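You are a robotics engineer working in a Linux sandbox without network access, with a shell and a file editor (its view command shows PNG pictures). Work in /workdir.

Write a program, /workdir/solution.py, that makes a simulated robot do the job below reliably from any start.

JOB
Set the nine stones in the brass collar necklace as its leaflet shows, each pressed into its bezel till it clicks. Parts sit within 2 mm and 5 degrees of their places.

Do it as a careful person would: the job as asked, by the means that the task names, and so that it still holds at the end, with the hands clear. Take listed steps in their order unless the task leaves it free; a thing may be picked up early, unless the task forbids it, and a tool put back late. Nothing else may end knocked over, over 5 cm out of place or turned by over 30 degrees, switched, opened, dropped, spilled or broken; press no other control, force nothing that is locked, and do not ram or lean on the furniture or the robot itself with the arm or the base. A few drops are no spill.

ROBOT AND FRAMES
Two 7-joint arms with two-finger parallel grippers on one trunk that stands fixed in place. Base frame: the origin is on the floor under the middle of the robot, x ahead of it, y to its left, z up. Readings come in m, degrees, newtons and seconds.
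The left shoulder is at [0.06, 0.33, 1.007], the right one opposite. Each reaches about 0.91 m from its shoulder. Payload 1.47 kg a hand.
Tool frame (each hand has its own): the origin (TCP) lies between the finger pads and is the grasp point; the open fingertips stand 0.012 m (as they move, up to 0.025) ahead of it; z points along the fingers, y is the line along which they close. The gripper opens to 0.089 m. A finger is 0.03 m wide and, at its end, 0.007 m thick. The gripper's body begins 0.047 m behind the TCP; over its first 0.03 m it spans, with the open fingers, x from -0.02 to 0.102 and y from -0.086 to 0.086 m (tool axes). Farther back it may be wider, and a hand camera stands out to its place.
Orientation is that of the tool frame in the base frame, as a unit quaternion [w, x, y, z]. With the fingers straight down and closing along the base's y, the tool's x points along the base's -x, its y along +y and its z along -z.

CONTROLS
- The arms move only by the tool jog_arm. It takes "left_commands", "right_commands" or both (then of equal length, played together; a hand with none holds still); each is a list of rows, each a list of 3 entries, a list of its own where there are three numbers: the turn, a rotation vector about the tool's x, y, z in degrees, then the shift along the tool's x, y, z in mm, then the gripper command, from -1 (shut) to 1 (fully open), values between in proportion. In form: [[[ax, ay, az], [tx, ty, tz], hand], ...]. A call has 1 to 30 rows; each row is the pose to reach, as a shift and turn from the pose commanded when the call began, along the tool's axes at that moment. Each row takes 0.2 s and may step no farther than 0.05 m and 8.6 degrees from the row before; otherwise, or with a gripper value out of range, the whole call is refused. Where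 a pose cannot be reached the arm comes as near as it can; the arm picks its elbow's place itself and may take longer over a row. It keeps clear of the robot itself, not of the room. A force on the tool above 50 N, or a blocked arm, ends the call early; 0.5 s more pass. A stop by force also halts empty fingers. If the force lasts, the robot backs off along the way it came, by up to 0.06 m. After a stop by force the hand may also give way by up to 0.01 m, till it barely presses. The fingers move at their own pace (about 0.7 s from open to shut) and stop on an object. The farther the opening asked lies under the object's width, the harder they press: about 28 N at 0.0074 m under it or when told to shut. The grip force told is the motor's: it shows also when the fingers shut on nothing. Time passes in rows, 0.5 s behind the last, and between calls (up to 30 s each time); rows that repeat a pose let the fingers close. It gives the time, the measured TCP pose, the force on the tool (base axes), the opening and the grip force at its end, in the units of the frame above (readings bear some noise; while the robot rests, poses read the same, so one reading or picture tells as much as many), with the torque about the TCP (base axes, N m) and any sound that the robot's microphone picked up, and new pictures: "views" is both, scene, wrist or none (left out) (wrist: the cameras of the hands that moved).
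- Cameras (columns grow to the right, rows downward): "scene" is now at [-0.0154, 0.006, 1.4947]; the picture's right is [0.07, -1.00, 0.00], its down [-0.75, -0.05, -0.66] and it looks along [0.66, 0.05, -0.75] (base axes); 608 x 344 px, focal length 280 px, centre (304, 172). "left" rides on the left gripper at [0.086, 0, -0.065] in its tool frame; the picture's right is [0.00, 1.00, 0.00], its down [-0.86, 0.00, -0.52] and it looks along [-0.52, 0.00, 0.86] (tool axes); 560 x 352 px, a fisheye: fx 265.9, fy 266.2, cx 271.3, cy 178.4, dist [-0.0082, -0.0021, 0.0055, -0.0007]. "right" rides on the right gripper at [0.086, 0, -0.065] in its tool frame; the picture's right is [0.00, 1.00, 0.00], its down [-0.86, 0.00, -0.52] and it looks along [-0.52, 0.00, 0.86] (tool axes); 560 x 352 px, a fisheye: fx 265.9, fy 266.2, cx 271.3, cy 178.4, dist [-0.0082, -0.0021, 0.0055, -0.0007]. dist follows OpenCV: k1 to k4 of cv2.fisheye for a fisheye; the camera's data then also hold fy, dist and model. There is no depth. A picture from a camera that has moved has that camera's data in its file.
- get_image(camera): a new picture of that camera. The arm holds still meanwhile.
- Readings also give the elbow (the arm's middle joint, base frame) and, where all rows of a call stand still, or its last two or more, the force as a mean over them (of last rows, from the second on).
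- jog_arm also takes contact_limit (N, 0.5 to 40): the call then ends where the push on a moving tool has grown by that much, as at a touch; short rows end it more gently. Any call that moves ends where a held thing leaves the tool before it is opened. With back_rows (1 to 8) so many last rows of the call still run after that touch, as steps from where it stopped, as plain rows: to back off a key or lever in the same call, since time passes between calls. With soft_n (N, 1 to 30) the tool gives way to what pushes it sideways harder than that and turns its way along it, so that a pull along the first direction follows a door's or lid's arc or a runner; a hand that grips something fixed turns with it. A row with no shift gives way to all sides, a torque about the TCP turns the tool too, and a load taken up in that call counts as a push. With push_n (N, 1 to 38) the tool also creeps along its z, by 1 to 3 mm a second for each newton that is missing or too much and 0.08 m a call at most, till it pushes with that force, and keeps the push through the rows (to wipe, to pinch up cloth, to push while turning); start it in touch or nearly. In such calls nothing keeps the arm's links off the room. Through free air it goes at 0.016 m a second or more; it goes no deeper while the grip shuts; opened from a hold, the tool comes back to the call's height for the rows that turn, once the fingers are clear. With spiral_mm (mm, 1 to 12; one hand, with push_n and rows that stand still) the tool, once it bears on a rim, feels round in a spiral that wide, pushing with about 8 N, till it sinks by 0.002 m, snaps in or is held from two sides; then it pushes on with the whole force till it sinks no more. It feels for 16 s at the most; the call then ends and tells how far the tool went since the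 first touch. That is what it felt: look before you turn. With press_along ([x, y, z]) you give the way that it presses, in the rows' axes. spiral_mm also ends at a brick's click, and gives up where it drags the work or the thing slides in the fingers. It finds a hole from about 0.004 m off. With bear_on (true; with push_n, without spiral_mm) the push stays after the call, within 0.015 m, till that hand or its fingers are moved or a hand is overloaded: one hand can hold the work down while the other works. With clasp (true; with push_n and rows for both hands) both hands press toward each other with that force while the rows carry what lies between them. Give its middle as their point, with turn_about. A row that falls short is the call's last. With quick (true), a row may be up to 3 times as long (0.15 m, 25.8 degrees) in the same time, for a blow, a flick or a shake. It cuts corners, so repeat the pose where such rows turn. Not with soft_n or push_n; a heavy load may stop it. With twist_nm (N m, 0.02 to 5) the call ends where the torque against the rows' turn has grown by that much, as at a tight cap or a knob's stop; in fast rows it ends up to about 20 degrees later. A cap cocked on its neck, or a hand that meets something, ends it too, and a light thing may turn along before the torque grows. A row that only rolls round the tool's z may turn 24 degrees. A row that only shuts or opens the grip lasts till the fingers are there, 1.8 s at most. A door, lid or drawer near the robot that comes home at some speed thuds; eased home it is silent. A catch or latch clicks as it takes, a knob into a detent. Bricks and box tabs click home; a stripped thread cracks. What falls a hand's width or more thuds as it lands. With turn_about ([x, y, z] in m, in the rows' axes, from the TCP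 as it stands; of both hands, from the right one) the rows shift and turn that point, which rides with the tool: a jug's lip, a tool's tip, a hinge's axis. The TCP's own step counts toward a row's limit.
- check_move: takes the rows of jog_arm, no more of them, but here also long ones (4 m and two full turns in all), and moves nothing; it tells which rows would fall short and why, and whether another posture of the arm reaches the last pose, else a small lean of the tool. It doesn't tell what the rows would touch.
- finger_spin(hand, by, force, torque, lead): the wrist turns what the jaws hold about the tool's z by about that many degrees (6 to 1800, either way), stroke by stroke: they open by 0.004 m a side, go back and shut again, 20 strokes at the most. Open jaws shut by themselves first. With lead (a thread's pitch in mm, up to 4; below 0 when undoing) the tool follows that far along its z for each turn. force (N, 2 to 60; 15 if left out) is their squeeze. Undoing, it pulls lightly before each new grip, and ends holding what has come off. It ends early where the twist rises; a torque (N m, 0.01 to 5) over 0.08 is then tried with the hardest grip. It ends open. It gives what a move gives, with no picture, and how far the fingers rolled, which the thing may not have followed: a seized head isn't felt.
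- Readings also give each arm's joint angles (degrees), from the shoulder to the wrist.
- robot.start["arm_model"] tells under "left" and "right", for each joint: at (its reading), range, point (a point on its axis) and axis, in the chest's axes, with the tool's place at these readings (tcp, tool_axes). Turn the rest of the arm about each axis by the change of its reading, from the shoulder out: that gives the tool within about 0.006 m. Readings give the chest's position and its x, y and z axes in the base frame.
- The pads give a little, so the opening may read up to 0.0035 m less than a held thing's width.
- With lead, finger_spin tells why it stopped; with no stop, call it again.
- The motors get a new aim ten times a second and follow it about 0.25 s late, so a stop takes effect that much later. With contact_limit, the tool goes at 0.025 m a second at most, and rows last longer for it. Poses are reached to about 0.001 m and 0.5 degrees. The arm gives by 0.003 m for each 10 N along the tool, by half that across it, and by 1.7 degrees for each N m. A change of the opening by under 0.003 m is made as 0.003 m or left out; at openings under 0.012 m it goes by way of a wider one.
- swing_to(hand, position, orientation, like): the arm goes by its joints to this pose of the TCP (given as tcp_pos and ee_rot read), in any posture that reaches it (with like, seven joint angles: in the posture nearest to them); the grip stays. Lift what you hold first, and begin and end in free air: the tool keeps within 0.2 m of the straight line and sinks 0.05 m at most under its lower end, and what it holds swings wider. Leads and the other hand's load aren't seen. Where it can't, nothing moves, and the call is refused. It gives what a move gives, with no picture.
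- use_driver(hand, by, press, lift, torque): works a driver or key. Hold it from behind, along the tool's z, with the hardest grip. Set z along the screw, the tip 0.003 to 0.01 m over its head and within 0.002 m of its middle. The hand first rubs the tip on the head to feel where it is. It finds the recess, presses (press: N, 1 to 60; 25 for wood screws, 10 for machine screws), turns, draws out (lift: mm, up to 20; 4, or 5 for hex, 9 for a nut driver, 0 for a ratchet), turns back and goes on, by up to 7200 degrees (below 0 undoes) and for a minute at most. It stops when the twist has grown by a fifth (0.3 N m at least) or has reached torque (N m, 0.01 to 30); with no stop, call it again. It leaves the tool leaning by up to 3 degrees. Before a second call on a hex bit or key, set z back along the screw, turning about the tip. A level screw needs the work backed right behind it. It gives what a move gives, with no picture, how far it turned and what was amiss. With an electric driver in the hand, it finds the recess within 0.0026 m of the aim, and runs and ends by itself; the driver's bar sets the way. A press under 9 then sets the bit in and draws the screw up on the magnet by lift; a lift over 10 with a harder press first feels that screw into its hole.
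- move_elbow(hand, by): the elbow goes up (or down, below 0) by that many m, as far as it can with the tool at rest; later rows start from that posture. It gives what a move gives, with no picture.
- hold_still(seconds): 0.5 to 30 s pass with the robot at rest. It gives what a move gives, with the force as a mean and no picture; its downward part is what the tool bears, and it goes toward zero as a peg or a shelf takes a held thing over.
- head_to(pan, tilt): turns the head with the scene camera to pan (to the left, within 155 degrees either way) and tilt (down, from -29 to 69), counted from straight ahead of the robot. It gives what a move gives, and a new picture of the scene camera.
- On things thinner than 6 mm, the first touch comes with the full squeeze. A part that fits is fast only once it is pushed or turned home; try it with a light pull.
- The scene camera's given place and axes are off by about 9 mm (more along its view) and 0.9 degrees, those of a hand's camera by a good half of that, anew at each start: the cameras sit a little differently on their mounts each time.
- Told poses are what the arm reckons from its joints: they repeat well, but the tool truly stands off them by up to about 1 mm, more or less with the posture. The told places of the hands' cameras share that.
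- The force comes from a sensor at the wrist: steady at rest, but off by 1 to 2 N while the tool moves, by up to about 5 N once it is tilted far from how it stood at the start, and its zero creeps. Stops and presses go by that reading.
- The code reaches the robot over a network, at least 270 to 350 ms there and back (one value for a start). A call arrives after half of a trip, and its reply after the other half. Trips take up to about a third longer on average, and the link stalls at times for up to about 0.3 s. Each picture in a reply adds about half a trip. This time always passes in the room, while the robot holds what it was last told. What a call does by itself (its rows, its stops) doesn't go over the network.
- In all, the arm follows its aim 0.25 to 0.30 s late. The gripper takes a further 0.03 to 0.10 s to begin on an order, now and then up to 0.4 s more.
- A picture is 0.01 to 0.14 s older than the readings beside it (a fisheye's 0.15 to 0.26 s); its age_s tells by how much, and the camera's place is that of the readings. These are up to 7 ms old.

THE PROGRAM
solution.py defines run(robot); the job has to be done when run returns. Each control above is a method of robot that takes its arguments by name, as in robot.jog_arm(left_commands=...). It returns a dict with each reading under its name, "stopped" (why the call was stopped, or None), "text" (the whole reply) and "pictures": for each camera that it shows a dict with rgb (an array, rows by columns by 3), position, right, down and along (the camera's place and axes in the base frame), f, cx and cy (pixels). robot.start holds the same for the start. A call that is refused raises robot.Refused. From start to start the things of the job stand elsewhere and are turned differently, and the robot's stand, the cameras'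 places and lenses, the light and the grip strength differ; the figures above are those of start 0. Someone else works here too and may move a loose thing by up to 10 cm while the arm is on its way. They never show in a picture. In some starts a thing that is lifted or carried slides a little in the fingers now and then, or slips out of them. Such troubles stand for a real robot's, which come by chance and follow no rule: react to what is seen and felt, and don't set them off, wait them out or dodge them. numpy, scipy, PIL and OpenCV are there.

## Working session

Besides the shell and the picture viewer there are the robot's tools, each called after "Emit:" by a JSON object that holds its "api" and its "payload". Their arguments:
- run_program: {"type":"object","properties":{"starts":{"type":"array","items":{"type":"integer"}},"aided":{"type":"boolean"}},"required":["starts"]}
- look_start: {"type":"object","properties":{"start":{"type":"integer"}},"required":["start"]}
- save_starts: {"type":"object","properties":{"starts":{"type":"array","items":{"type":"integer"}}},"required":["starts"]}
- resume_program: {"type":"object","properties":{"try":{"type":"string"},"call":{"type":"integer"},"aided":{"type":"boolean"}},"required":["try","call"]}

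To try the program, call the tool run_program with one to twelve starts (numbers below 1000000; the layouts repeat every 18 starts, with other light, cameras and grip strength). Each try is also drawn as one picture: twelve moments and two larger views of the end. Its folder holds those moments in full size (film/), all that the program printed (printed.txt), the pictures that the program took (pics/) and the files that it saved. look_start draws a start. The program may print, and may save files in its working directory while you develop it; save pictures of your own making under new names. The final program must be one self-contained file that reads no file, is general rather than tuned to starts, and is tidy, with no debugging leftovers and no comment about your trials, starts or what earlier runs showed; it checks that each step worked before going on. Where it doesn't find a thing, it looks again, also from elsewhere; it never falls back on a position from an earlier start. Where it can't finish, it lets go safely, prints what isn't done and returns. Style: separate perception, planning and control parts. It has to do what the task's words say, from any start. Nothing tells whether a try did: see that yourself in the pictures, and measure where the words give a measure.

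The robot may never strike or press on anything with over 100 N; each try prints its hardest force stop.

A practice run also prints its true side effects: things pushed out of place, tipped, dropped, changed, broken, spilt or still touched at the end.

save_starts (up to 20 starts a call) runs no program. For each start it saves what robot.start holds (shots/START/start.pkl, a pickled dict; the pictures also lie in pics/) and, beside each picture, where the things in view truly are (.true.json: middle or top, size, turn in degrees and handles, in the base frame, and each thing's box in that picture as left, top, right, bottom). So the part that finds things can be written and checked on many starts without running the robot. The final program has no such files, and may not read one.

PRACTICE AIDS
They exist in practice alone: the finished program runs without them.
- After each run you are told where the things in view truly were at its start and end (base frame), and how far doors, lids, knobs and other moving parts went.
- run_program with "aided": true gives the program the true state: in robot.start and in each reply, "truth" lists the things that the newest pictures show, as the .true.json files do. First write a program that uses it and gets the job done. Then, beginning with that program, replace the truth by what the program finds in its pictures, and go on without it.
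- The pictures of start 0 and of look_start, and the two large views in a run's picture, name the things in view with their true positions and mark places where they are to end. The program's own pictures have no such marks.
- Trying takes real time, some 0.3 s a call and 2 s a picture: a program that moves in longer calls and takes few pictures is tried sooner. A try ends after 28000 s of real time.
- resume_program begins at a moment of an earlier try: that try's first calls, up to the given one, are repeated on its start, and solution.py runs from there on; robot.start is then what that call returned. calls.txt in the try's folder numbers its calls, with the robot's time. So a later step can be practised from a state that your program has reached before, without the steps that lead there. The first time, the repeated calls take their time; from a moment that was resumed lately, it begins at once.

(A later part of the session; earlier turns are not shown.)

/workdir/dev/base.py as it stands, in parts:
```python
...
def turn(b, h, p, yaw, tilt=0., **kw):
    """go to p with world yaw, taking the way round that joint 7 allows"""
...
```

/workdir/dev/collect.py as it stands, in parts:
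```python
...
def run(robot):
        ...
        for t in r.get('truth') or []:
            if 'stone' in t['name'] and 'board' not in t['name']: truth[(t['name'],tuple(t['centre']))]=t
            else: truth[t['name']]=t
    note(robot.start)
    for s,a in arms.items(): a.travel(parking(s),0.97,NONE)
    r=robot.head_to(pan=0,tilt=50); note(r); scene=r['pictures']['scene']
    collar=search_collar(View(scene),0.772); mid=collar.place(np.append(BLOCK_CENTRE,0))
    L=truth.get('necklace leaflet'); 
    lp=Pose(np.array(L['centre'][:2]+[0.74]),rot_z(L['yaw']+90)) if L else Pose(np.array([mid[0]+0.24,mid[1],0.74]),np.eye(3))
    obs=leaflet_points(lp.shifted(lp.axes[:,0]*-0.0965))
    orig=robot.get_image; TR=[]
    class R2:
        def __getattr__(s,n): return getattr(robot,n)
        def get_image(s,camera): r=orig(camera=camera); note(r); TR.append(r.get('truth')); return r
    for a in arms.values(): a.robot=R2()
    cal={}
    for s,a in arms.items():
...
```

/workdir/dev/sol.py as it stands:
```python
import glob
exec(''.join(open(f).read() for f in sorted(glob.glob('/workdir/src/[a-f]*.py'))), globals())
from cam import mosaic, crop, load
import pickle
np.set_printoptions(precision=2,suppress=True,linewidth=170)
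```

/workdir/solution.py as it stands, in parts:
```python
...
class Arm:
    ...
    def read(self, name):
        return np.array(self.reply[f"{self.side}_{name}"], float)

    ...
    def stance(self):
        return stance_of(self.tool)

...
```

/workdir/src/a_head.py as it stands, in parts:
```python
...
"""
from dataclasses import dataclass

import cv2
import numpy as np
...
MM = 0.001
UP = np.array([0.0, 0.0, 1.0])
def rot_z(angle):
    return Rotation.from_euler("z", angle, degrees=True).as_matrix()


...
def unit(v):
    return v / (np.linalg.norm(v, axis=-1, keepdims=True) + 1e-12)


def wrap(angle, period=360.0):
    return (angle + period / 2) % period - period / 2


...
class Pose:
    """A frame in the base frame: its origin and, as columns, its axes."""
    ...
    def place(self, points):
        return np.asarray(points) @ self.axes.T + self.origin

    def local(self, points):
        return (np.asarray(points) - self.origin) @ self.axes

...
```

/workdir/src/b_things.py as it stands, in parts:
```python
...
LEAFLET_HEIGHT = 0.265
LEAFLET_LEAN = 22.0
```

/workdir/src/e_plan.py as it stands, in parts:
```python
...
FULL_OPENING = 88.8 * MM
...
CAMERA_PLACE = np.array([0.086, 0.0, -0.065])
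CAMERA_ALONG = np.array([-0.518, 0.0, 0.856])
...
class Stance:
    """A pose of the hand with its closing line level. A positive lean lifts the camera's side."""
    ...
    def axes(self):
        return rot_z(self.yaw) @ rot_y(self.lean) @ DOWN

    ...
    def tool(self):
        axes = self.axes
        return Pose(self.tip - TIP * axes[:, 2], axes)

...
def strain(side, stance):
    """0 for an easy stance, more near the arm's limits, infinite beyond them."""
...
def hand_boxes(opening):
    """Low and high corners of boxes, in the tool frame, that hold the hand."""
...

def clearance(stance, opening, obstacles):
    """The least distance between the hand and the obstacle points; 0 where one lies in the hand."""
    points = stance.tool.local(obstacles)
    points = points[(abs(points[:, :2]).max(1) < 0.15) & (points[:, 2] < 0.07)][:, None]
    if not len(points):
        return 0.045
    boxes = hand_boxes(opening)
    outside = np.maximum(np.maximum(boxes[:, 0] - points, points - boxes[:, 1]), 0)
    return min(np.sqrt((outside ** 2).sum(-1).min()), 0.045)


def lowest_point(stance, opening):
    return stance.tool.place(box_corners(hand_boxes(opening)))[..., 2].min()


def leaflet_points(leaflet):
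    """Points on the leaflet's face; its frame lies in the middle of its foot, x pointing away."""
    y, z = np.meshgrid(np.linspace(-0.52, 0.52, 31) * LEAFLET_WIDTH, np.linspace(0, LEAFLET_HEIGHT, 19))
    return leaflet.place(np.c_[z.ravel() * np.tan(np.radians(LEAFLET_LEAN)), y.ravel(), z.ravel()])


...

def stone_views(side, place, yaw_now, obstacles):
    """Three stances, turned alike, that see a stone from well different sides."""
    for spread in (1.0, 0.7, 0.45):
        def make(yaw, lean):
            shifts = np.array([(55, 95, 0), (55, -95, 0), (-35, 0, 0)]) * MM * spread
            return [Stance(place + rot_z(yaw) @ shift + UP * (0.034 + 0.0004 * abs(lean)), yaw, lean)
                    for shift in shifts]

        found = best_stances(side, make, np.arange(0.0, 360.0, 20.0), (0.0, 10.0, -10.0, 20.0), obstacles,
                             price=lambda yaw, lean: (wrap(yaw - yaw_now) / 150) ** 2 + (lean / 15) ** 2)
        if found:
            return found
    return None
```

View /workdir/dev/v/a.png

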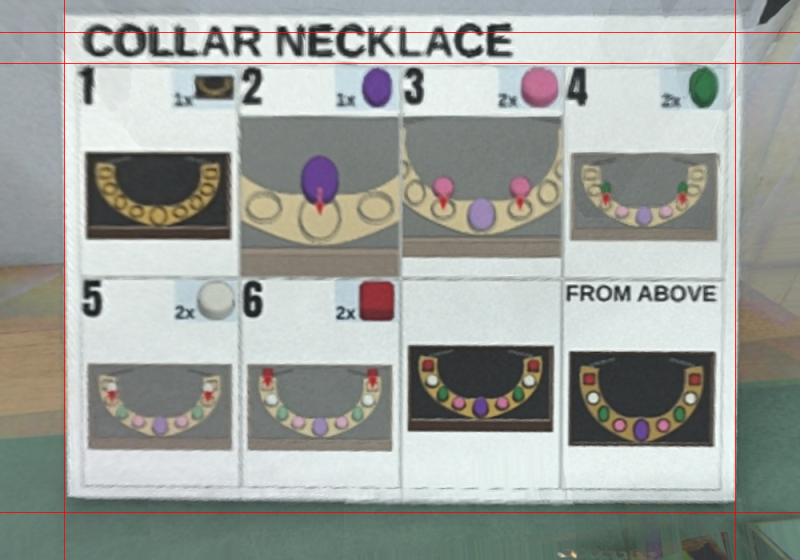

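```bash
cd /workdir; python3 - <<'EOF'
s=open('src/b_things.py').read()
s=s.replace('LEAFLET_LEAN = 22.0','LEAFLET_LEAN = 30.0'); open('src/b_things.py','w').write(s)
s=open('src/e_plan.py').read()
s=s[:s.index('def stone_views')]+'''def sees(stance, place, opening, radius=22 * MM):
    """Whether a ball at this place lies well inside the picture and clear of the fingers."""
    ray = stance.tool.local(place) - CAMERA_PLACE
    depth, sideways, downward = ray @ CAMERA_ALONG, ray[1], ray @ np.cross(CAMERA_ALONG, [0, 1, 0])
    if abs(np.degrees(np.arctan2(downward, np.hypot(depth, sideways)))) > 24 or abs(sideways) > depth:
        return False
    parts = np.linspace(0.3, 1.0, 12)
    return bool(np.all(distance_to(hand_boxes(opening)[4:], CAMERA_PLACE + parts[:, None] * ray) > parts * radius))


def stone_views(side, place, yaw_now, obstacles):
    """Three stances, turned alike, that see a stone from well different sides."""
    shifts = np.array([(x, y, 0) for x in (-45, -15, 20, 55) for y in (-95, -55, 0, 55, 95)]) * MM
    turns = sorted(product(np.arange(0.0, 360.0, 24.0), (0.0, -12.0, 12.0)),
                   key=lambda turn: abs(wrap(turn[0] - yaw_now)) + 5 * abs(turn[1]))
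    best = (0.0, None)
    for yaw, lean in turns:
        options = [Stance(place + rot_z(yaw) @ shift + UP * (34 + 0.4 * abs(lean)) * MM, yaw, lean) for shift in shifts]
        options = [s for s in options if sees(s, place, FULL_OPENING) and strain(side, s) < 1.3
                   and clearance(s, FULL_OPENING, obstacles) > 10 * MM]
        rays = [unit(s.tool.place(CAMERA_PLACE) - place) for s in options]
        for trio in combinations(range(len(options)), 3):
            spread = abs(np.linalg.det([rays[i] for i in trio]))
            if spread > best[0]:
                best = (spread, [options[i] for i in trio])
        if best[0] > 0.55:
            break
    return best[1] and sorted(best[1], key=lambda s: s.tip @ s.axes[:, 1])


'''
old=s[s.index('def clearance'):s.index('def lowest_point')]
s=s.replace(old,'''def distance_to(boxes, points):
    outside = np.maximum(np.maximum(boxes[:, 0] - points[:, None], points[:, None] - boxes[:, 1]), 0)
    return np.sqrt((outside ** 2).sum(-1).min(-1))


def clearance(stance, opening, obstacles):
    """The least distance (45 mm at most) between the hand and the obstacle points; 0 where one is in it."""
    points = stance.tool.local(obstacles)
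    points = points[(abs(points[:, :2]).max(1) < 0.15) & (points[:, 2] < 0.07)]
    return distance_to(hand_boxes(opening), points).min(initial=45 * MM)


''')
open('src/e_plan.py','w').write(s)
s=open('src/a_head.py').read()
s=s.replace('from dataclasses import dataclass\n','from dataclasses import dataclass\nfrom itertools import combinations, product\n'); open('src/a_head.py','w').write(s)
s=open('dev/collect.py').read()
s=s.replace("lp=Pose(np.array(L['centre'][:2]+[0.74]),rot_z(L['yaw']+90)) if L else Pose(np.array([mid[0]+0.24,mid[1],0.74]),np.eye(3))","lp=Pose(np.array(L['centre'][:2]+[0.74]),rot_z(L['yaw']+90)) if L else Pose(np.array([mid[0]+0.23,mid[1],0.74]),np.eye(3)); print('leaflet',L and L['centre'])")
s=s.replace("-0.0965","-0.101")
open('dev/collect.py','w').write(s)
EOF
cat src/[a-g]*.py dev/collect.py > solution.py; cd dev; python3 -c "
from sol import *
import time
obs=leaflet_points(Pose(np.array([0.75,0.15,0.74]),np.eye(3)))
for side,p in (('left',[0.731,0.328,0.747]),('right',[0.758,-0.195,0.751]),('left',[0.55,0.25,0.753]),('left',[0.35,0.29,0.753])):
    t=time.time(); v=stone_views(side,np.array(p),200.,obs); print(time.time()-t,[((s.tip-p)*1000,s.yaw,s.lean) for s in v])
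"
```

```text
0.3109283447265625 [(array([-80.64, -52.42,  38.8 ]), np.float64(312.0), -12.0), (array([ -4.07, -77.68,  38.8 ]), np.float64(312.0), -12.0), (array([60.56, 74.71, 38.8 ]), np.float64(312.0), -12.0)]
0.2948591709136963 [(array([-100.34,   44.53,   38.8 ]), np.float64(216.0), 12.0), (array([36.41, 26.45, 38.8 ]), np.float64(216.0), 12.0), (array([  11.34, -109.18,   38.8 ]), np.float64(216.0), 12.0)]
0.3556978702545166 [(array([-73.35, -81.66,  34.  ]), np.float64(288.0), 0.0), (array([-13.91,  42.8 ,  34.  ]), np.float64(288.0), 0.0), (array([107.35, -22.95,  34.  ]), np.float64(288.0), 0.0)]
0.30313968658447266 [(array([-73.35, -81.66,  38.8 ]), np.float64(288.0), 12.0), (array([-13.91,  42.8 ,  38.8 ]), np.float64(288.0), 12.0), (array([107.35, -22.95,  38.8 ]), np.float64(288.0), 12.0)]
```

Emit:
{"api": "run_program", "payload": {"starts": [14,16,3,6,17,12,9,11], "aided": true}}

```text
start 14: the program ran to its end; ended at 179 s after 93 calls; force stops 0; side effects: none; picture: runs/008_start14/film.png
truly, at the start (base frame, m): brass collar on its setting block middle [0.585, 0.123, 0.758], turned 160.0 degrees; square red stone middle [0.731, 0.328, 0.747], turned -3.0 degrees; round white stone middle [0.709, -0.086, 0.751], turned 70.0 degrees; oval green stone middle [0.525, -0.131, 0.747], turned -17.0 degrees; round pink stone middle [0.526, 0.408, 0.753], turned -28.0 degrees; large purple stone middle [0.521, 0.322, 0.753], turned -65.0 degrees; round pink stone middle [0.531, -0.194, 0.747], turned 111.0 degrees; oval green stone middle [0.622, 0.408, 0.753], turned 140.0 degrees; round white stone middle [0.639, 0.312, 0.753], turned -76.0 degrees; square red stone middle [0.667, -0.123, 0.753], turned 83.0 degrees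; blue stone board middle [0.66, -0.151, 0.743], turned -97.0 degrees; grey stone board middle [0.6, 0.376, 0.743], turned -93.0 degrees
truly, at the end (base frame, m): brass collar on its setting block middle [0.585, 0.123, 0.758], turned 160.0 degrees; square red stone middle [0.731, 0.328, 0.747], turned -3.0 degrees; oval green stone middle [0.525, -0.131, 0.747], turned -17.0 degrees; round pink stone middle [0.526, 0.408, 0.753], turned -28.0 degrees; large purple stone middle [0.521, 0.322, 0.753], turned -65.0 degrees; round pink stone middle [0.531, -0.194, 0.747], turned 111.0 degrees; oval green stone middle [0.622, 0.408, 0.753], turned 140.0 degrees; round white stone middle [0.639, 0.312, 0.753], turned -76.0 degrees; square red stone middle [0.667, -0.123, 0.753], turned 83.0 degrees; grey stone board middle [0.6, 0.376, 0.743], turned -93.0 degrees
leaflet None
left [ 0.93 -3.02 -6.31] [0.37 0.11 0.23] [571.27  85.5  771.83] -199.99 worst 0.21
right [ 1.65 -1.16  3.03] [-0.74  0.68 -0.01] [571.61  85.87 772.34] -200.03 worst 0.36

start 16: the program ran to its end; ended at 169 s after 92 calls; force stops 0; side effects: none; picture: runs/008_start16/film.png
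truly, at the start (base frame, m): brass collar on its setting block middle [0.519, -0.076, 0.758], turned -96.0 degrees; square red stone middle [0.546, 0.243, 0.751], turned -110.0 degrees; round white stone middle [0.584, -0.304, 0.753], turned -108.0 degrees; oval green stone middle [0.608, -0.365, 0.747], turned -21.0 degrees; round pink stone middle [0.529, 0.133, 0.753], turned 15.0 degrees; large purple stone middle [0.483, 0.129, 0.753], turned -10.0 degrees; round pink stone middle [0.469, -0.307, 0.753], turned 129.0 degrees; oval green stone middle [0.612, 0.24, 0.751], turned 95.0 degrees; round white stone middle [0.395, 0.122, 0.751], turned -17.0 degrees; square red stone middle [0.44, -0.341, 0.753], turned -80.0 degrees; grey stone board middle [0.504, 0.17, 0.743], turned -87.0 degrees; blue stone board middle [0.481, -0.339, 0.743], turned -107.0 degrees
truly, at the end (base frame, m): brass collar on its setting block middle [0.519, -0.076, 0.758], turned -96.0 degrees; square red stone middle [0.546, 0.243, 0.751], turned -110.0 degrees; round white stone middle [0.584, -0.304, 0.753], turned -108.0 degrees; oval green stone middle [0.608, -0.365, 0.747], turned -21.0 degrees; round pink stone middle [0.529, 0.133, 0.753], turned 15.0 degrees; large purple stone middle [0.514, 0.175, 0.753], turned -10.0 degrees; round pink stone middle [0.469, -0.307, 0.753], turned 129.0 degrees; oval green stone middle [0.612, 0.24, 0.751], turned 95.0 degrees; round white stone middle [0.395, 0.122, 0.751], turned -17.0 degrees; square red stone middle [0.44, -0.341, 0.753], turned -80.0 degrees; blue stone board middle [0.481, -0.339, 0.743], turned -107.0 degrees; crank handle middle [0.615, 0.429, 0.759], turned -90.0 degrees; empty yellow core middle [0.685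, 0.46, 0.771], turned -90.0 degrees; grey stone board middle [0.504, 0.17, 0.743], turned -87.0 degrees; winder base middle [0.665, 0.675, 0.773], turned -90.0 degrees
leaflet None
left [2.   1.74 9.4 ] [0.25 0.05 0.08] [559.24 -80.96 772.  ] -96.73 worst 0.43
right [ 5.35 -4.   -3.81] [ 0.13  0.02 -0.21] [558.79 -80.56 771.99] -96.57 worst 0.39

start 3: the program ran to its end; ended at 177 s after 94 calls; force stops 0; side effects: none; picture: runs/008_start3/film.png
truly, at the start (base frame, m): brass collar on its setting block middle [0.472, 0.094, 0.758], turned 25.0 degrees; square red stone middle [0.443, 0.36, 0.753], turned 67.0 degrees; round white stone middle [0.401, -0.115, 0.753], turned -147.0 degrees; oval green stone middle [0.474, -0.098, 0.753], turned -161.0 degrees; round pink stone middle [0.432, 0.29, 0.753], turned -90.0 degrees; large purple stone middle [0.474, 0.275, 0.753], turned 1.0 degrees; round pink stone middle [0.589, -0.179, 0.753], turned 112.0 degrees; oval green stone middle [0.545, 0.264, 0.753], turned -48.0 degrees; round white stone middle [0.612, 0.364, 0.751], turned -122.0 degrees; square red stone middle [0.498, -0.186, 0.753], turned 27.0 degrees; grey stone board middle [0.5, 0.32, 0.743], turned -90.0 degrees; blue stone board middle [0.503, -0.156, 0.743], turned -87.0 degrees; crank handle middle [0.615, 0.579, 0.759], turned -90.0 degrees
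truly, at the end (base frame, m): brass collar on its setting block middle [0.472, 0.094, 0.758], turned 25.0 degrees; oval green stone middle [0.474, -0.098, 0.753], turned -161.0 degrees; large purple stone middle [0.474, 0.275, 0.753], turned 1.0 degrees; round pink stone middle [0.589, -0.179, 0.753], turned 112.0 degrees; oval green stone middle [0.545, 0.264, 0.753], turned -48.0 degrees; round white stone middle [0.612, 0.364, 0.751], turned -122.0 degrees; square red stone middle [0.498, -0.186, 0.753], turned 27.0 degrees; grey stone board middle [0.5, 0.32, 0.743], turned -90.0 degrees; crank handle middle [0.615, 0.579, 0.759], turned -90.0 degrees; spindle cap middle [0.685, 0.55, 0.747], turned 90.0 degrees; empty yellow core middle [0.685, 0.61, 0.771], turned -90.0 degrees; blue stone board middle [0.503, -0.156, 0.743], turned -87.0 degrees
leaflet None
left [-5.73 -3.25  5.49] [ 0.5   0.36 -0.04] [455.11 130.58 772.09] 25.05 worst 1.06
right [-2.6   3.14  7.26] [-0.33  0.38  0.17] [455.8  130.16 771.87] 24.97 worst 0.4

start 6: the program ran to its end; ended at 168 s after 92 calls; force stops 0; side effects: none; picture: runs/008_start6/film.png
truly, at the start (base frame, m): brass collar on its setting block middle [0.591, -0.077, 0.758], turned 65.0 degrees; square red stone middle [0.612, 0.126, 0.753], turned -180.0 degrees; round white stone middle [0.517, -0.309, 0.752], turned -105.0 degrees; oval green stone middle [0.615, -0.331, 0.753], turned -46.0 degrees; round pink stone middle [0.497, 0.23, 0.753], turned 103.0 degrees; large purple stone middle [0.573, 0.186, 0.753], turned 148.0 degrees; round pink stone middle [0.693, -0.36, 0.753], turned -153.0 degrees; oval green stone middle [0.677, 0.243, 0.751], turned 159.0 degrees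; round white stone middle [0.713, 0.185, 0.751], turned -2.0 degrees; square red stone middle [0.564, -0.393, 0.753], turned -152.0 degrees; grey stone board middle [0.6, 0.17, 0.743], turned -90.0 degrees; blue stone board middle [0.624, -0.345, 0.743], turned -96.0 degrees
truly, at the end (base frame, m): brass collar on its setting block middle [0.591, -0.077, 0.758], turned 65.0 degrees; square red stone middle [0.612, 0.126, 0.753], turned -180.0 degrees; round white stone middle [0.444, -0.242, 0.747], turned -109.0 degrees; oval green stone middle [0.615, -0.331, 0.753], turned -46.0 degrees; round pink stone middle [0.497, 0.23, 0.753], turned 103.0 degrees; large purple stone middle [0.573, 0.186, 0.753], turned 148.0 degrees; round pink stone middle [0.693, -0.36, 0.753], turned -153.0 degrees; oval green stone middle [0.677, 0.243, 0.751], turned 159.0 degrees; round white stone middle [0.713, 0.185, 0.751], turned -2.0 degrees; square red stone middle [0.564, -0.393, 0.753], turned -152.0 degrees; blue stone board middle [0.624, -0.345, 0.743], turned -96.0 degrees; crank handle middle [0.715, 0.429, 0.759], turned -90.0 degrees
leaflet None
left [-1.49  1.98  3.01] [-0.16 -0.05  0.08] [554.21 -59.54 771.91] 64.86 worst 0.42
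right [-3.53 -0.4  -1.5 ] [-0.26  0.46  0.14] [555.16 -59.03 772.61] 64.47 worst 0.7

start 17: the program ran to its end; ended at 172 s after 92 calls; force stops 0; side effects: none; picture: runs/008_start17/film.png
truly, at the start (base frame, m): brass collar on its setting block middle [0.63, -0.074, 0.758], turned 1.0 degrees; square red stone middle [0.764, 0.153, 0.747], turned -122.0 degrees; round white stone middle [0.73, -0.319, 0.753], turned 171.0 degrees; oval green stone middle [0.565, -0.344, 0.753], turned -17.0 degrees; round pink stone middle [0.562, 0.259, 0.753], turned -31.0 degrees; large purple stone middle [0.688, 0.26, 0.753], turned -91.0 degrees; round pink stone middle [0.613, -0.28, 0.753], turned -169.0 degrees; oval green stone middle [0.656, 0.156, 0.751], turned -119.0 degrees; round white stone middle [0.604, 0.154, 0.751], turned -60.0 degrees; square red stone middle [0.618, -0.236, 0.753], turned -74.0 degrees; grey stone board middle [0.655, 0.228, 0.743], turned -87.0 degrees; blue stone board middle [0.632, -0.28, 0.743], turned -76.0 degrees
truly, at the end (base frame, m): brass collar on its setting block middle [0.63, -0.074, 0.758], turned 1.0 degrees; round white stone middle [0.73, -0.319, 0.753], turned 171.0 degrees; oval green stone middle [0.565, -0.344, 0.753], turned -17.0 degrees; round pink stone middle [0.562, 0.259, 0.753], turned -31.0 degrees; large purple stone middle [0.688, 0.26, 0.753], turned -91.0 degrees; round pink stone middle [0.613, -0.28, 0.753], turned -169.0 degrees; oval green stone middle [0.656, 0.156, 0.751], turned -119.0 degrees; round white stone middle [0.582, 0.105, 0.747], turned 55.0 degrees; square red stone middle [0.618, -0.236, 0.753], turned -74.0 degrees; blue stone board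 middle [0.632, -0.28, 0.743], turned -76.0 degrees
leaflet None
left [ 0.9   6.26 -0.87] [ 0.05  0.67 -0.  ] [628.36 -34.22 772.15] 0.62 worst 0.95
right [ 1.4  -3.22 -8.56] [ 0.35 -0.04 -0.01] [629.39 -34.26 771.96] 0.26 worst 0.71

start 12: the program ran to its end; ended at 166 s after 91 calls; force stops 0; side effects: none; picture: runs/008_start12/film.png
truly, at the start (base frame, m): brass collar on its setting block middle [0.536, 0.07, 0.758], turned -167.0 degrees; square red stone middle [0.447, 0.345, 0.753], turned 31.0 degrees; round white stone middle [0.555, -0.136, 0.753], turned -161.0 degrees; oval green stone middle [0.508, -0.215, 0.751], turned 1.0 degrees; round pink stone middle [0.473, 0.388, 0.753], turned -120.0 degrees; large purple stone middle [0.597, 0.249, 0.753], turned -56.0 degrees; round pink stone middle [0.627, -0.161, 0.753], turned -134.0 degrees; oval green stone middle [0.609, 0.301, 0.753], turned 62.0 degrees; round white stone middle [0.631, 0.342, 0.753], turned -23.0 degrees; square red stone middle [0.649, -0.118, 0.753], turned 69.0 degrees; grey stone board middle [0.529, 0.331, 0.743], turned -101.0 degrees; blue stone board middle [0.572, -0.136, 0.743], turned -85.0 degrees; necklace leaflet middle [0.811, 0.08, 0.873], turned -89.0 degrees; crank handle middle [0.665, 0.579, 0.759], turned -90.0 degrees
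truly, at the end (base frame, m): brass collar on its setting block middle [0.536, 0.07, 0.758], turned -167.0 degrees; square red stone middle [0.447, 0.345, 0.753], turned 31.0 degrees; round white stone middle [0.555, -0.136, 0.753], turned -161.0 degrees; oval green stone middle [0.508, -0.215, 0.751], turned 1.0 degrees; round pink stone middle [0.473, 0.388, 0.753], turned -120.0 degrees; large purple stone middle [0.597, 0.249, 0.753], turned -56.0 degrees; round pink stone middle [0.627, -0.161, 0.753], turned -134.0 degrees; oval green stone middle [0.609, 0.301, 0.753], turned 62.0 degrees; round white stone middle [0.631, 0.342, 0.753], turned -23.0 degrees; square red stone middle [0.649, -0.118, 0.753], turned 69.0 degrees; grey stone board middle [0.529, 0.331, 0.743], turned -101.0 degrees; crank handle middle [0.665, 0.579, 0.759], turned -90.0 degrees
leaflet [0.811, 0.08, 0.873]
left [0.48 1.66 6.08] [-0.39  0.43  0.04] [545.    30.83 772.38] -167.14 worst 0.52
right [-0.54 -0.56  2.6 ] [-0.36 -0.36 -0.08] [545.48  31.9  771.73] -167.42 worst 0.35

start 9: the program ran to its end; ended at 185 s after 95 calls; force stops 0; side effects: none; picture: runs/008_start9/film.png
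truly, at the start (base frame, m): brass collar on its setting block middle [0.577, 0.126, 0.758], turned -88.0 degrees; square red stone middle [0.493, 0.367, 0.751], turned -137.0 degrees; round white stone middle [0.622, -0.195, 0.75], turned 96.0 degrees; oval green stone middle [0.552, -0.082, 0.753], turned 161.0 degrees; round pink stone middle [0.634, 0.443, 0.75], turned -21.0 degrees; large purple stone middle [0.574, 0.418, 0.753], turned 165.0 degrees; round pink stone middle [0.484, -0.095, 0.752], turned 111.0 degrees; oval green stone middle [0.644, 0.305, 0.753], turned 36.0 degrees; round white stone middle [0.708, 0.344, 0.753], turned 117.0 degrees; square red stone middle [0.55, -0.182, 0.753], turned -63.0 degrees; blue stone board middle [0.595, -0.122, 0.743], turned -88.0 degrees; grey stone board middle [0.606, 0.37, 0.743], turned -92.0 degrees
truly, at the end (base frame, m): brass collar on its setting block middle [0.577, 0.126, 0.758], turned -88.0 degrees; round white stone middle [0.622, -0.195, 0.75], turned 96.0 degrees; oval green stone middle [0.552, -0.082, 0.753], turned 161.0 degrees; round pink stone middle [0.634, 0.443, 0.75], turned -21.0 degrees; large purple stone middle [0.574, 0.418, 0.753], turned 165.0 degrees; round pink stone middle [0.484, -0.095, 0.752], turned 111.0 degrees; oval green stone middle [0.644, 0.305, 0.753], turned 36.0 degrees; round white stone middle [0.708, 0.344, 0.753], turned 117.0 degrees; square red stone middle [0.55, -0.182, 0.753], turned -63.0 degrees; grey stone board middle [0.606, 0.37, 0.743], turned -92.0 degrees
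leaflet None
left [ 0.09  3.81 -5.76] [-0.58  0.32  0.5 ] [617.06 127.47 771.92] -87.97 worst 0.3
right [ 2.08 -3.27  0.23] [-0.24  0.38  0.71] [616.56 127.29 772.25] -87.61 worst 0.71

start 11: the program ran to its end; ended at 174 s after 94 calls; force stops 0; side effects: none; picture: runs/008_start11/film.png
truly, at the start (base frame, m): brass collar on its setting block middle [0.488, -0.03, 0.758], turned -94.0 degrees; square red stone middle [0.525, 0.175, 0.753], turned -121.0 degrees; round white stone middle [0.389, -0.239, 0.753], turned -48.0 degrees; oval green stone middle [0.44, -0.305, 0.753], turned -104.0 degrees; round pink stone middle [0.347, 0.291, 0.75], turned -97.0 degrees; large purple stone middle [0.377, 0.155, 0.753], turned 60.0 degrees; round pink stone middle [0.435, -0.224, 0.75], turned -94.0 degrees; oval green stone middle [0.363, 0.25, 0.753], turned 49.0 degrees; round white stone middle [0.48, 0.219, 0.753], turned -169.0 degrees; square red stone middle [0.497, -0.298, 0.751], turned 153.0 degrees; blue stone board middle [0.386, -0.299, 0.743], turned -89.0 degrees; grey stone board middle [0.428, 0.223, 0.743], turned -86.0 degrees; necklace leaflet middle [0.729, -0.088, 0.873], turned -81.0 degrees
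truly, at the end (base frame, m): brass collar on its setting block middle [0.488, -0.03, 0.758], turned -94.0 degrees; square red stone middle [0.525, 0.175, 0.753], turned -121.0 degrees; round white stone middle [0.389, -0.239, 0.753], turned -48.0 degrees; oval green stone middle [0.44, -0.305, 0.753], turned -104.0 degrees; round pink stone middle [0.347, 0.291, 0.75], turned -97.0 degrees; large purple stone middle [0.377, 0.155, 0.753], turned 60.0 degrees; round pink stone middle [0.435, -0.224, 0.75], turned -94.0 degrees; oval green stone middle [0.363, 0.25, 0.753], turned 49.0 degrees; round white stone middle [0.48, 0.219, 0.753], turned -169.0 degrees; square red stone middle [0.497, -0.298, 0.751], turned 153.0 degrees; blue stone board middle [0.386, -0.299, 0.743], turned -89.0 degrees; crank handle middle [0.565, 0.479, 0.759], turned -90.0 degrees; empty yellow core middle [0.635, 0.51, 0.771], turned -90.0 degrees; grey stone board middle [0.428, 0.223, 0.743], turned -86.0 degrees; spindle cap middle [0.635, 0.45, 0.747], turned 90.0 degrees; thread guide middle [0.7, 0.51, 0.776], turned -90.0 degrees
leaflet [0.729, -0.088, 0.873]
left [ 0.6   8.44 -6.24] [0.11 0.03 0.12] [527.22 -31.67 771.76] -94.4 worst 0.83
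right [-5.56  0.38  4.37] [ 0.   -0.2   0.36] [526.87 -32.18 771.67] -94.13 worst 1.16
```

```bash
cd /workdir && ls -la . src dev runs && cat src/a_head.py src/b_things.py
```

```text
.:
total 68
drwxr-xr-x  8 agent agent  4096 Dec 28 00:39 .
drwxr-xr-x 22 root  root   4096 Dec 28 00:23 ..
drwxr-xr-x  3 agent agent  4096 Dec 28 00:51 dev
drwxr-xr-x  2 agent agent  4096 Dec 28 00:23 pics
drwxr-xr-x 17 agent agent  4096 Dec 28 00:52 runs
drwxr-xr-x 20 agent agent  4096 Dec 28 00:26 shots
-rw-r--r--  1 agent agent 31546 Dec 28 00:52 solution.py
drwxr-xr-x  2 agent agent  4096 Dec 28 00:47 src
drwxr-xr-x  3 agent agent  4096 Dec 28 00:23 start0

dev:
total 80
drwxr-xr-x 3 agent agent 4096 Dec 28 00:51 .
drwxr-xr-x 8 agent agent 4096 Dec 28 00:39 ..
-rw-r--r-- 1 agent agent 3221 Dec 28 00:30 base.py
-rw-r--r-- 1 agent agent 2426 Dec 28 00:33 cam.py
-rw-r--r-- 1 agent agent 2569 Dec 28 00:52 collect.py
-rw-r--r-- 1 agent agent  631 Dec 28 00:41 e0.py
-rw-r--r-- 1 agent agent 2958 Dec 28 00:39 e1.py
-rw-r--r-- 1 agent agent  590 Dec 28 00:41 e2.py
-rw-r--r-- 1 agent agent  738 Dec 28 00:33 m1.py
-rw-r--r-- 1 agent agent  992 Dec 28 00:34 m2.npy
-rw-r--r-- 1 agent agent 3373 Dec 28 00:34 m2.py
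-rw-r--r-- 1 agent agent  625 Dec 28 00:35 m3.py
-rw-r--r-- 1 agent agent 2746 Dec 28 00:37 m4.py
-rw-r--r-- 1 agent agent 2121 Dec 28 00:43 m5.py
-rw-r--r-- 1 agent agent 1093 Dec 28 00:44 m6.py
-rw-r--r-- 1 agent agent 1095 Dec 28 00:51 m7.py
-rw-r--r-- 1 agent agent  216 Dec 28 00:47 sol.py
-rw-r--r-- 1 agent agent  784 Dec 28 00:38 t1.py
-rw-r--r-- 1 agent agent  475 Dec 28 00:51 t2.py
drwxr-xr-x 2 agent agent 4096 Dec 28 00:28 v

runs:
total 68
drwxr-xr-x 17 agent agent 4096 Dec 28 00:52 .
drwxr-xr-x  8 agent agent 4096 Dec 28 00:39 ..
drwxr-xr-x  3 agent agent 4096 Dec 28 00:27 002_start1
drwxr-xr-x  4 agent agent 4096 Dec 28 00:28 003_start1
drwxr-xr-x  4 agent agent 4096 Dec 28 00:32 004_start1
drwxr-xr-x  4 agent agent 4096 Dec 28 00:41 005_start1
drwxr-xr-x  4 agent agent 4096 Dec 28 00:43 006_start1
drwxr-xr-x  4 agent agent 4096 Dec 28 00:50 007_start0
drwxr-xr-x  4 agent agent 4096 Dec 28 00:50 007_start14
drwxr-xr-x  4 agent agent 4096 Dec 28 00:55 008_start11
drwxr-xr-x  4 agent agent 4096 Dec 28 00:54 008_start12
drwxr-xr-x  4 agent agent 4096 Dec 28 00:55 008_start14
drwxr-xr-x  4 agent agent 4096 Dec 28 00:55 008_start16
drwxr-xr-x  4 agent agent 4096 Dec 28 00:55 008_start17
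drwxr-xr-x  4 agent agent 4096 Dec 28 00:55 008_start3
drwxr-xr-x  4 agent agent 4096 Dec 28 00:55 008_start6
drwxr-xr-x  4 agent agent 4096 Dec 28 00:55 008_start9

src:
total 44
drwxr-xr-x 2 agent agent  4096 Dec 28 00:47 .
drwxr-xr-x 8 agent agent  4096 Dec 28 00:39 ..
-rw-r--r-- 1 agent agent  1942 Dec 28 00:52 a_head.py
-rw-r--r-- 1 agent agent  3520 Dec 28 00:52 b_things.py
-rw-r--r-- 1 agent agent  9723 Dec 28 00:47 c_vision.py
-rw-r--r-- 1 agent agent 10755 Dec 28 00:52 e_plan.py
-rw-r--r-- 1 agent agent  3037 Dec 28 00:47 g_control.py
"""Set the nine stones in the brass collar necklace, in the order of its leaflet.

Parts: knowledge of the things, perception, planning, control, and the job itself.
Lengths are in metres and angles in degrees, unless a name says otherwise.
"""
from dataclasses import dataclass
from itertools import combinations, product

import cv2
import numpy as np
from scipy import ndimage
from scipy.spatial.transform import Rotation

MM = 0.001
UP = np.array([0.0, 0.0, 1.0])


def rot_z(angle):
    return Rotation.from_euler("z", angle, degrees=True).as_matrix()


def rot_y(angle):
    return Rotation.from_euler("y", angle, degrees=True).as_matrix()


def rot_vec(radians):
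    return Rotation.from_rotvec(radians).as_matrix()


def unit(v):
    return v / (np.linalg.norm(v, axis=-1, keepdims=True) + 1e-12)


def wrap(angle, period=360.0):
    return (angle + period / 2) % period - period / 2


def heading(v):
    return np.degrees(np.arctan2(v[1], v[0]))


@dataclass
class Pose:
    """A frame in the base frame: its origin and, as columns, its axes."""
    origin: np.ndarray
    axes: np.ndarray

    def place(self, points):
        return np.asarray(points) @ self.axes.T + self.origin

    def local(self, points):
        return (np.asarray(points) - self.origin) @ self.axes

    def times(self, other):
        return Pose(self.place(other.origin), self.axes @ other.axes)

    def inverse(self):
        return Pose(-self.origin @ self.axes, self.axes.T)

    def nudged(self, step):
        """Shifted by step[:3] and turned about its origin by step[3:6] (radians), in base axes."""
        return Pose(self.origin + step[:3], rot_vec(step[3:6]) @ self.axes)

    def shifted(self, shift):
        return Pose(self.origin + shift, self.axes)

    @property
    def yaw(self):
        return heading(self.axes[:, 1]) - 90.0

    @property
    def tilt(self):
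        return np.degrees(np.arccos(np.clip(self.axes[2, 2], -1, 1)))


# ======================================================================================
# The things: sizes and shapes
# ======================================================================================

TABLE_Z = 0.740
BOARD_HEIGHT = 6 * MM
PLATE_HEIGHT = 32 * MM          # top of the collar's plate over the table

# The collar's frame lies in the top of the plate, at the middle of its arc; y points to the opening.
ARC_RADIUS = 97.5 * MM
ARC_END = 101.0
PLATE_THICKNESS = 0.2 * MM
PAD_DEPTH = 1.5 * MM            # the dark pad under the plate's top
RIM_HEIGHT = 4.5 * MM
BLOCK_CENTRE = np.array([0.0, -39.4 * MM])
BLOCK_HALF = np.array([135 * MM, 87.5 * MM])


def plate_half_width(angle):
    return (16.2 + 6.5 * np.exp(-(angle / 17.2) ** 2)) * MM


def on_arc(angle, radius=ARC_RADIUS):
    a = np.radians(angle)
    return np.stack([radius * np.sin(a), -radius * np.cos(a), np.zeros_like(a * radius)], -1)


def plate_outline():
    """Points round the plate's edge and their outward normals."""
    angles = np.arange(-98.0, 98.1, 2.0)
    points, normals = [], []
    for side in (1, -1):
        here, ahead = (on_arc(a, ARC_RADIUS + side * plate_half_width(a)) for a in (angles, angles + 0.01))
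        points.append(here)
        normals.append(side * np.cross(unit(ahead - here), UP))
        radii = ARC_RADIUS + np.linspace(-13, 13, 9) * MM
        points.append(on_arc(np.full(9, side * ARC_END), radii))
        normals.append(np.tile(unit(on_arc(side * (ARC_END + 90.0))), (9, 1)))
    return np.vstack(points), np.vstack(normals)


STONE_HEIGHT = 15 * MM
STONE_WALL = 9 * MM             # straight wall over the flat base; the dome sits on it
# Height over the base and width, as a part of the whole, of the rings that make up a stone.
STONE_RINGS = [(0.0, 0.92), (1.0, 1.0), (9.0, 1.0), (10.3, 0.976), (11.5, 0.91), (12.5, 0.815),
               (13.4, 0.68), (14.2, 0.5), (14.8, 0.26), (15.0, 0.05)]


@dataclass(eq=False)
class Kind:
    """A kind of stone. Its frame lies in the middle of its box, z toward the dome, y along its length."""
    name: str
    half: tuple                 # half width and half length
    cut: str
    bezel_angles: tuple         # where its bezels lie on the arc

    def __post_init__(self):
        a, b = self.half
        if self.cut == "square":
            short = a - 2 * MM
            girdle = np.array([[sx * x, sy * y] for sx in (1, -1) for sy in (1, -1)
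                               for x, y in ((a, short), (short, a))])
        else:
            t = np.radians(np.arange(0, 360, 10))
            girdle = np.c_[a * np.cos(t), b * np.sin(t)]
        self.points = np.vstack([np.c_[girdle * scale, np.full(len(girdle), z * MM - STONE_HEIGHT / 2)]
                                 for z, scale in STONE_RINGS])
        self.symmetry = {"round": None, "oval": 180.0, "square": 90.0}[self.cut]

    def extent(self, direction):
        """How far the stone reaches from its middle along directions given in its own axes."""
        return (np.asarray(direction) @ self.points.T).max(-1)


# In the order of the leaflet's steps.
KINDS = [Kind("purple", (13.5 * MM, 18.8 * MM), "oval", (0.0,)),
         Kind("pink", (11.2 * MM, 11.2 * MM), "round", (24.57, -24.57)),
         Kind("green", (9.0 * MM, 13.5 * MM), "oval", (46.14, -46.14)),
         Kind("white", (11.2 * MM, 11.2 * MM), "round", (67.2, -67.2)),
         Kind("red", (9.0 * MM, 9.0 * MM), "square", (89.8, -89.8))]

LEAFLET_WIDTH = 0.42
LEAFLET_HEIGHT = 0.265
LEAFLET_LEAN = 30.0
```

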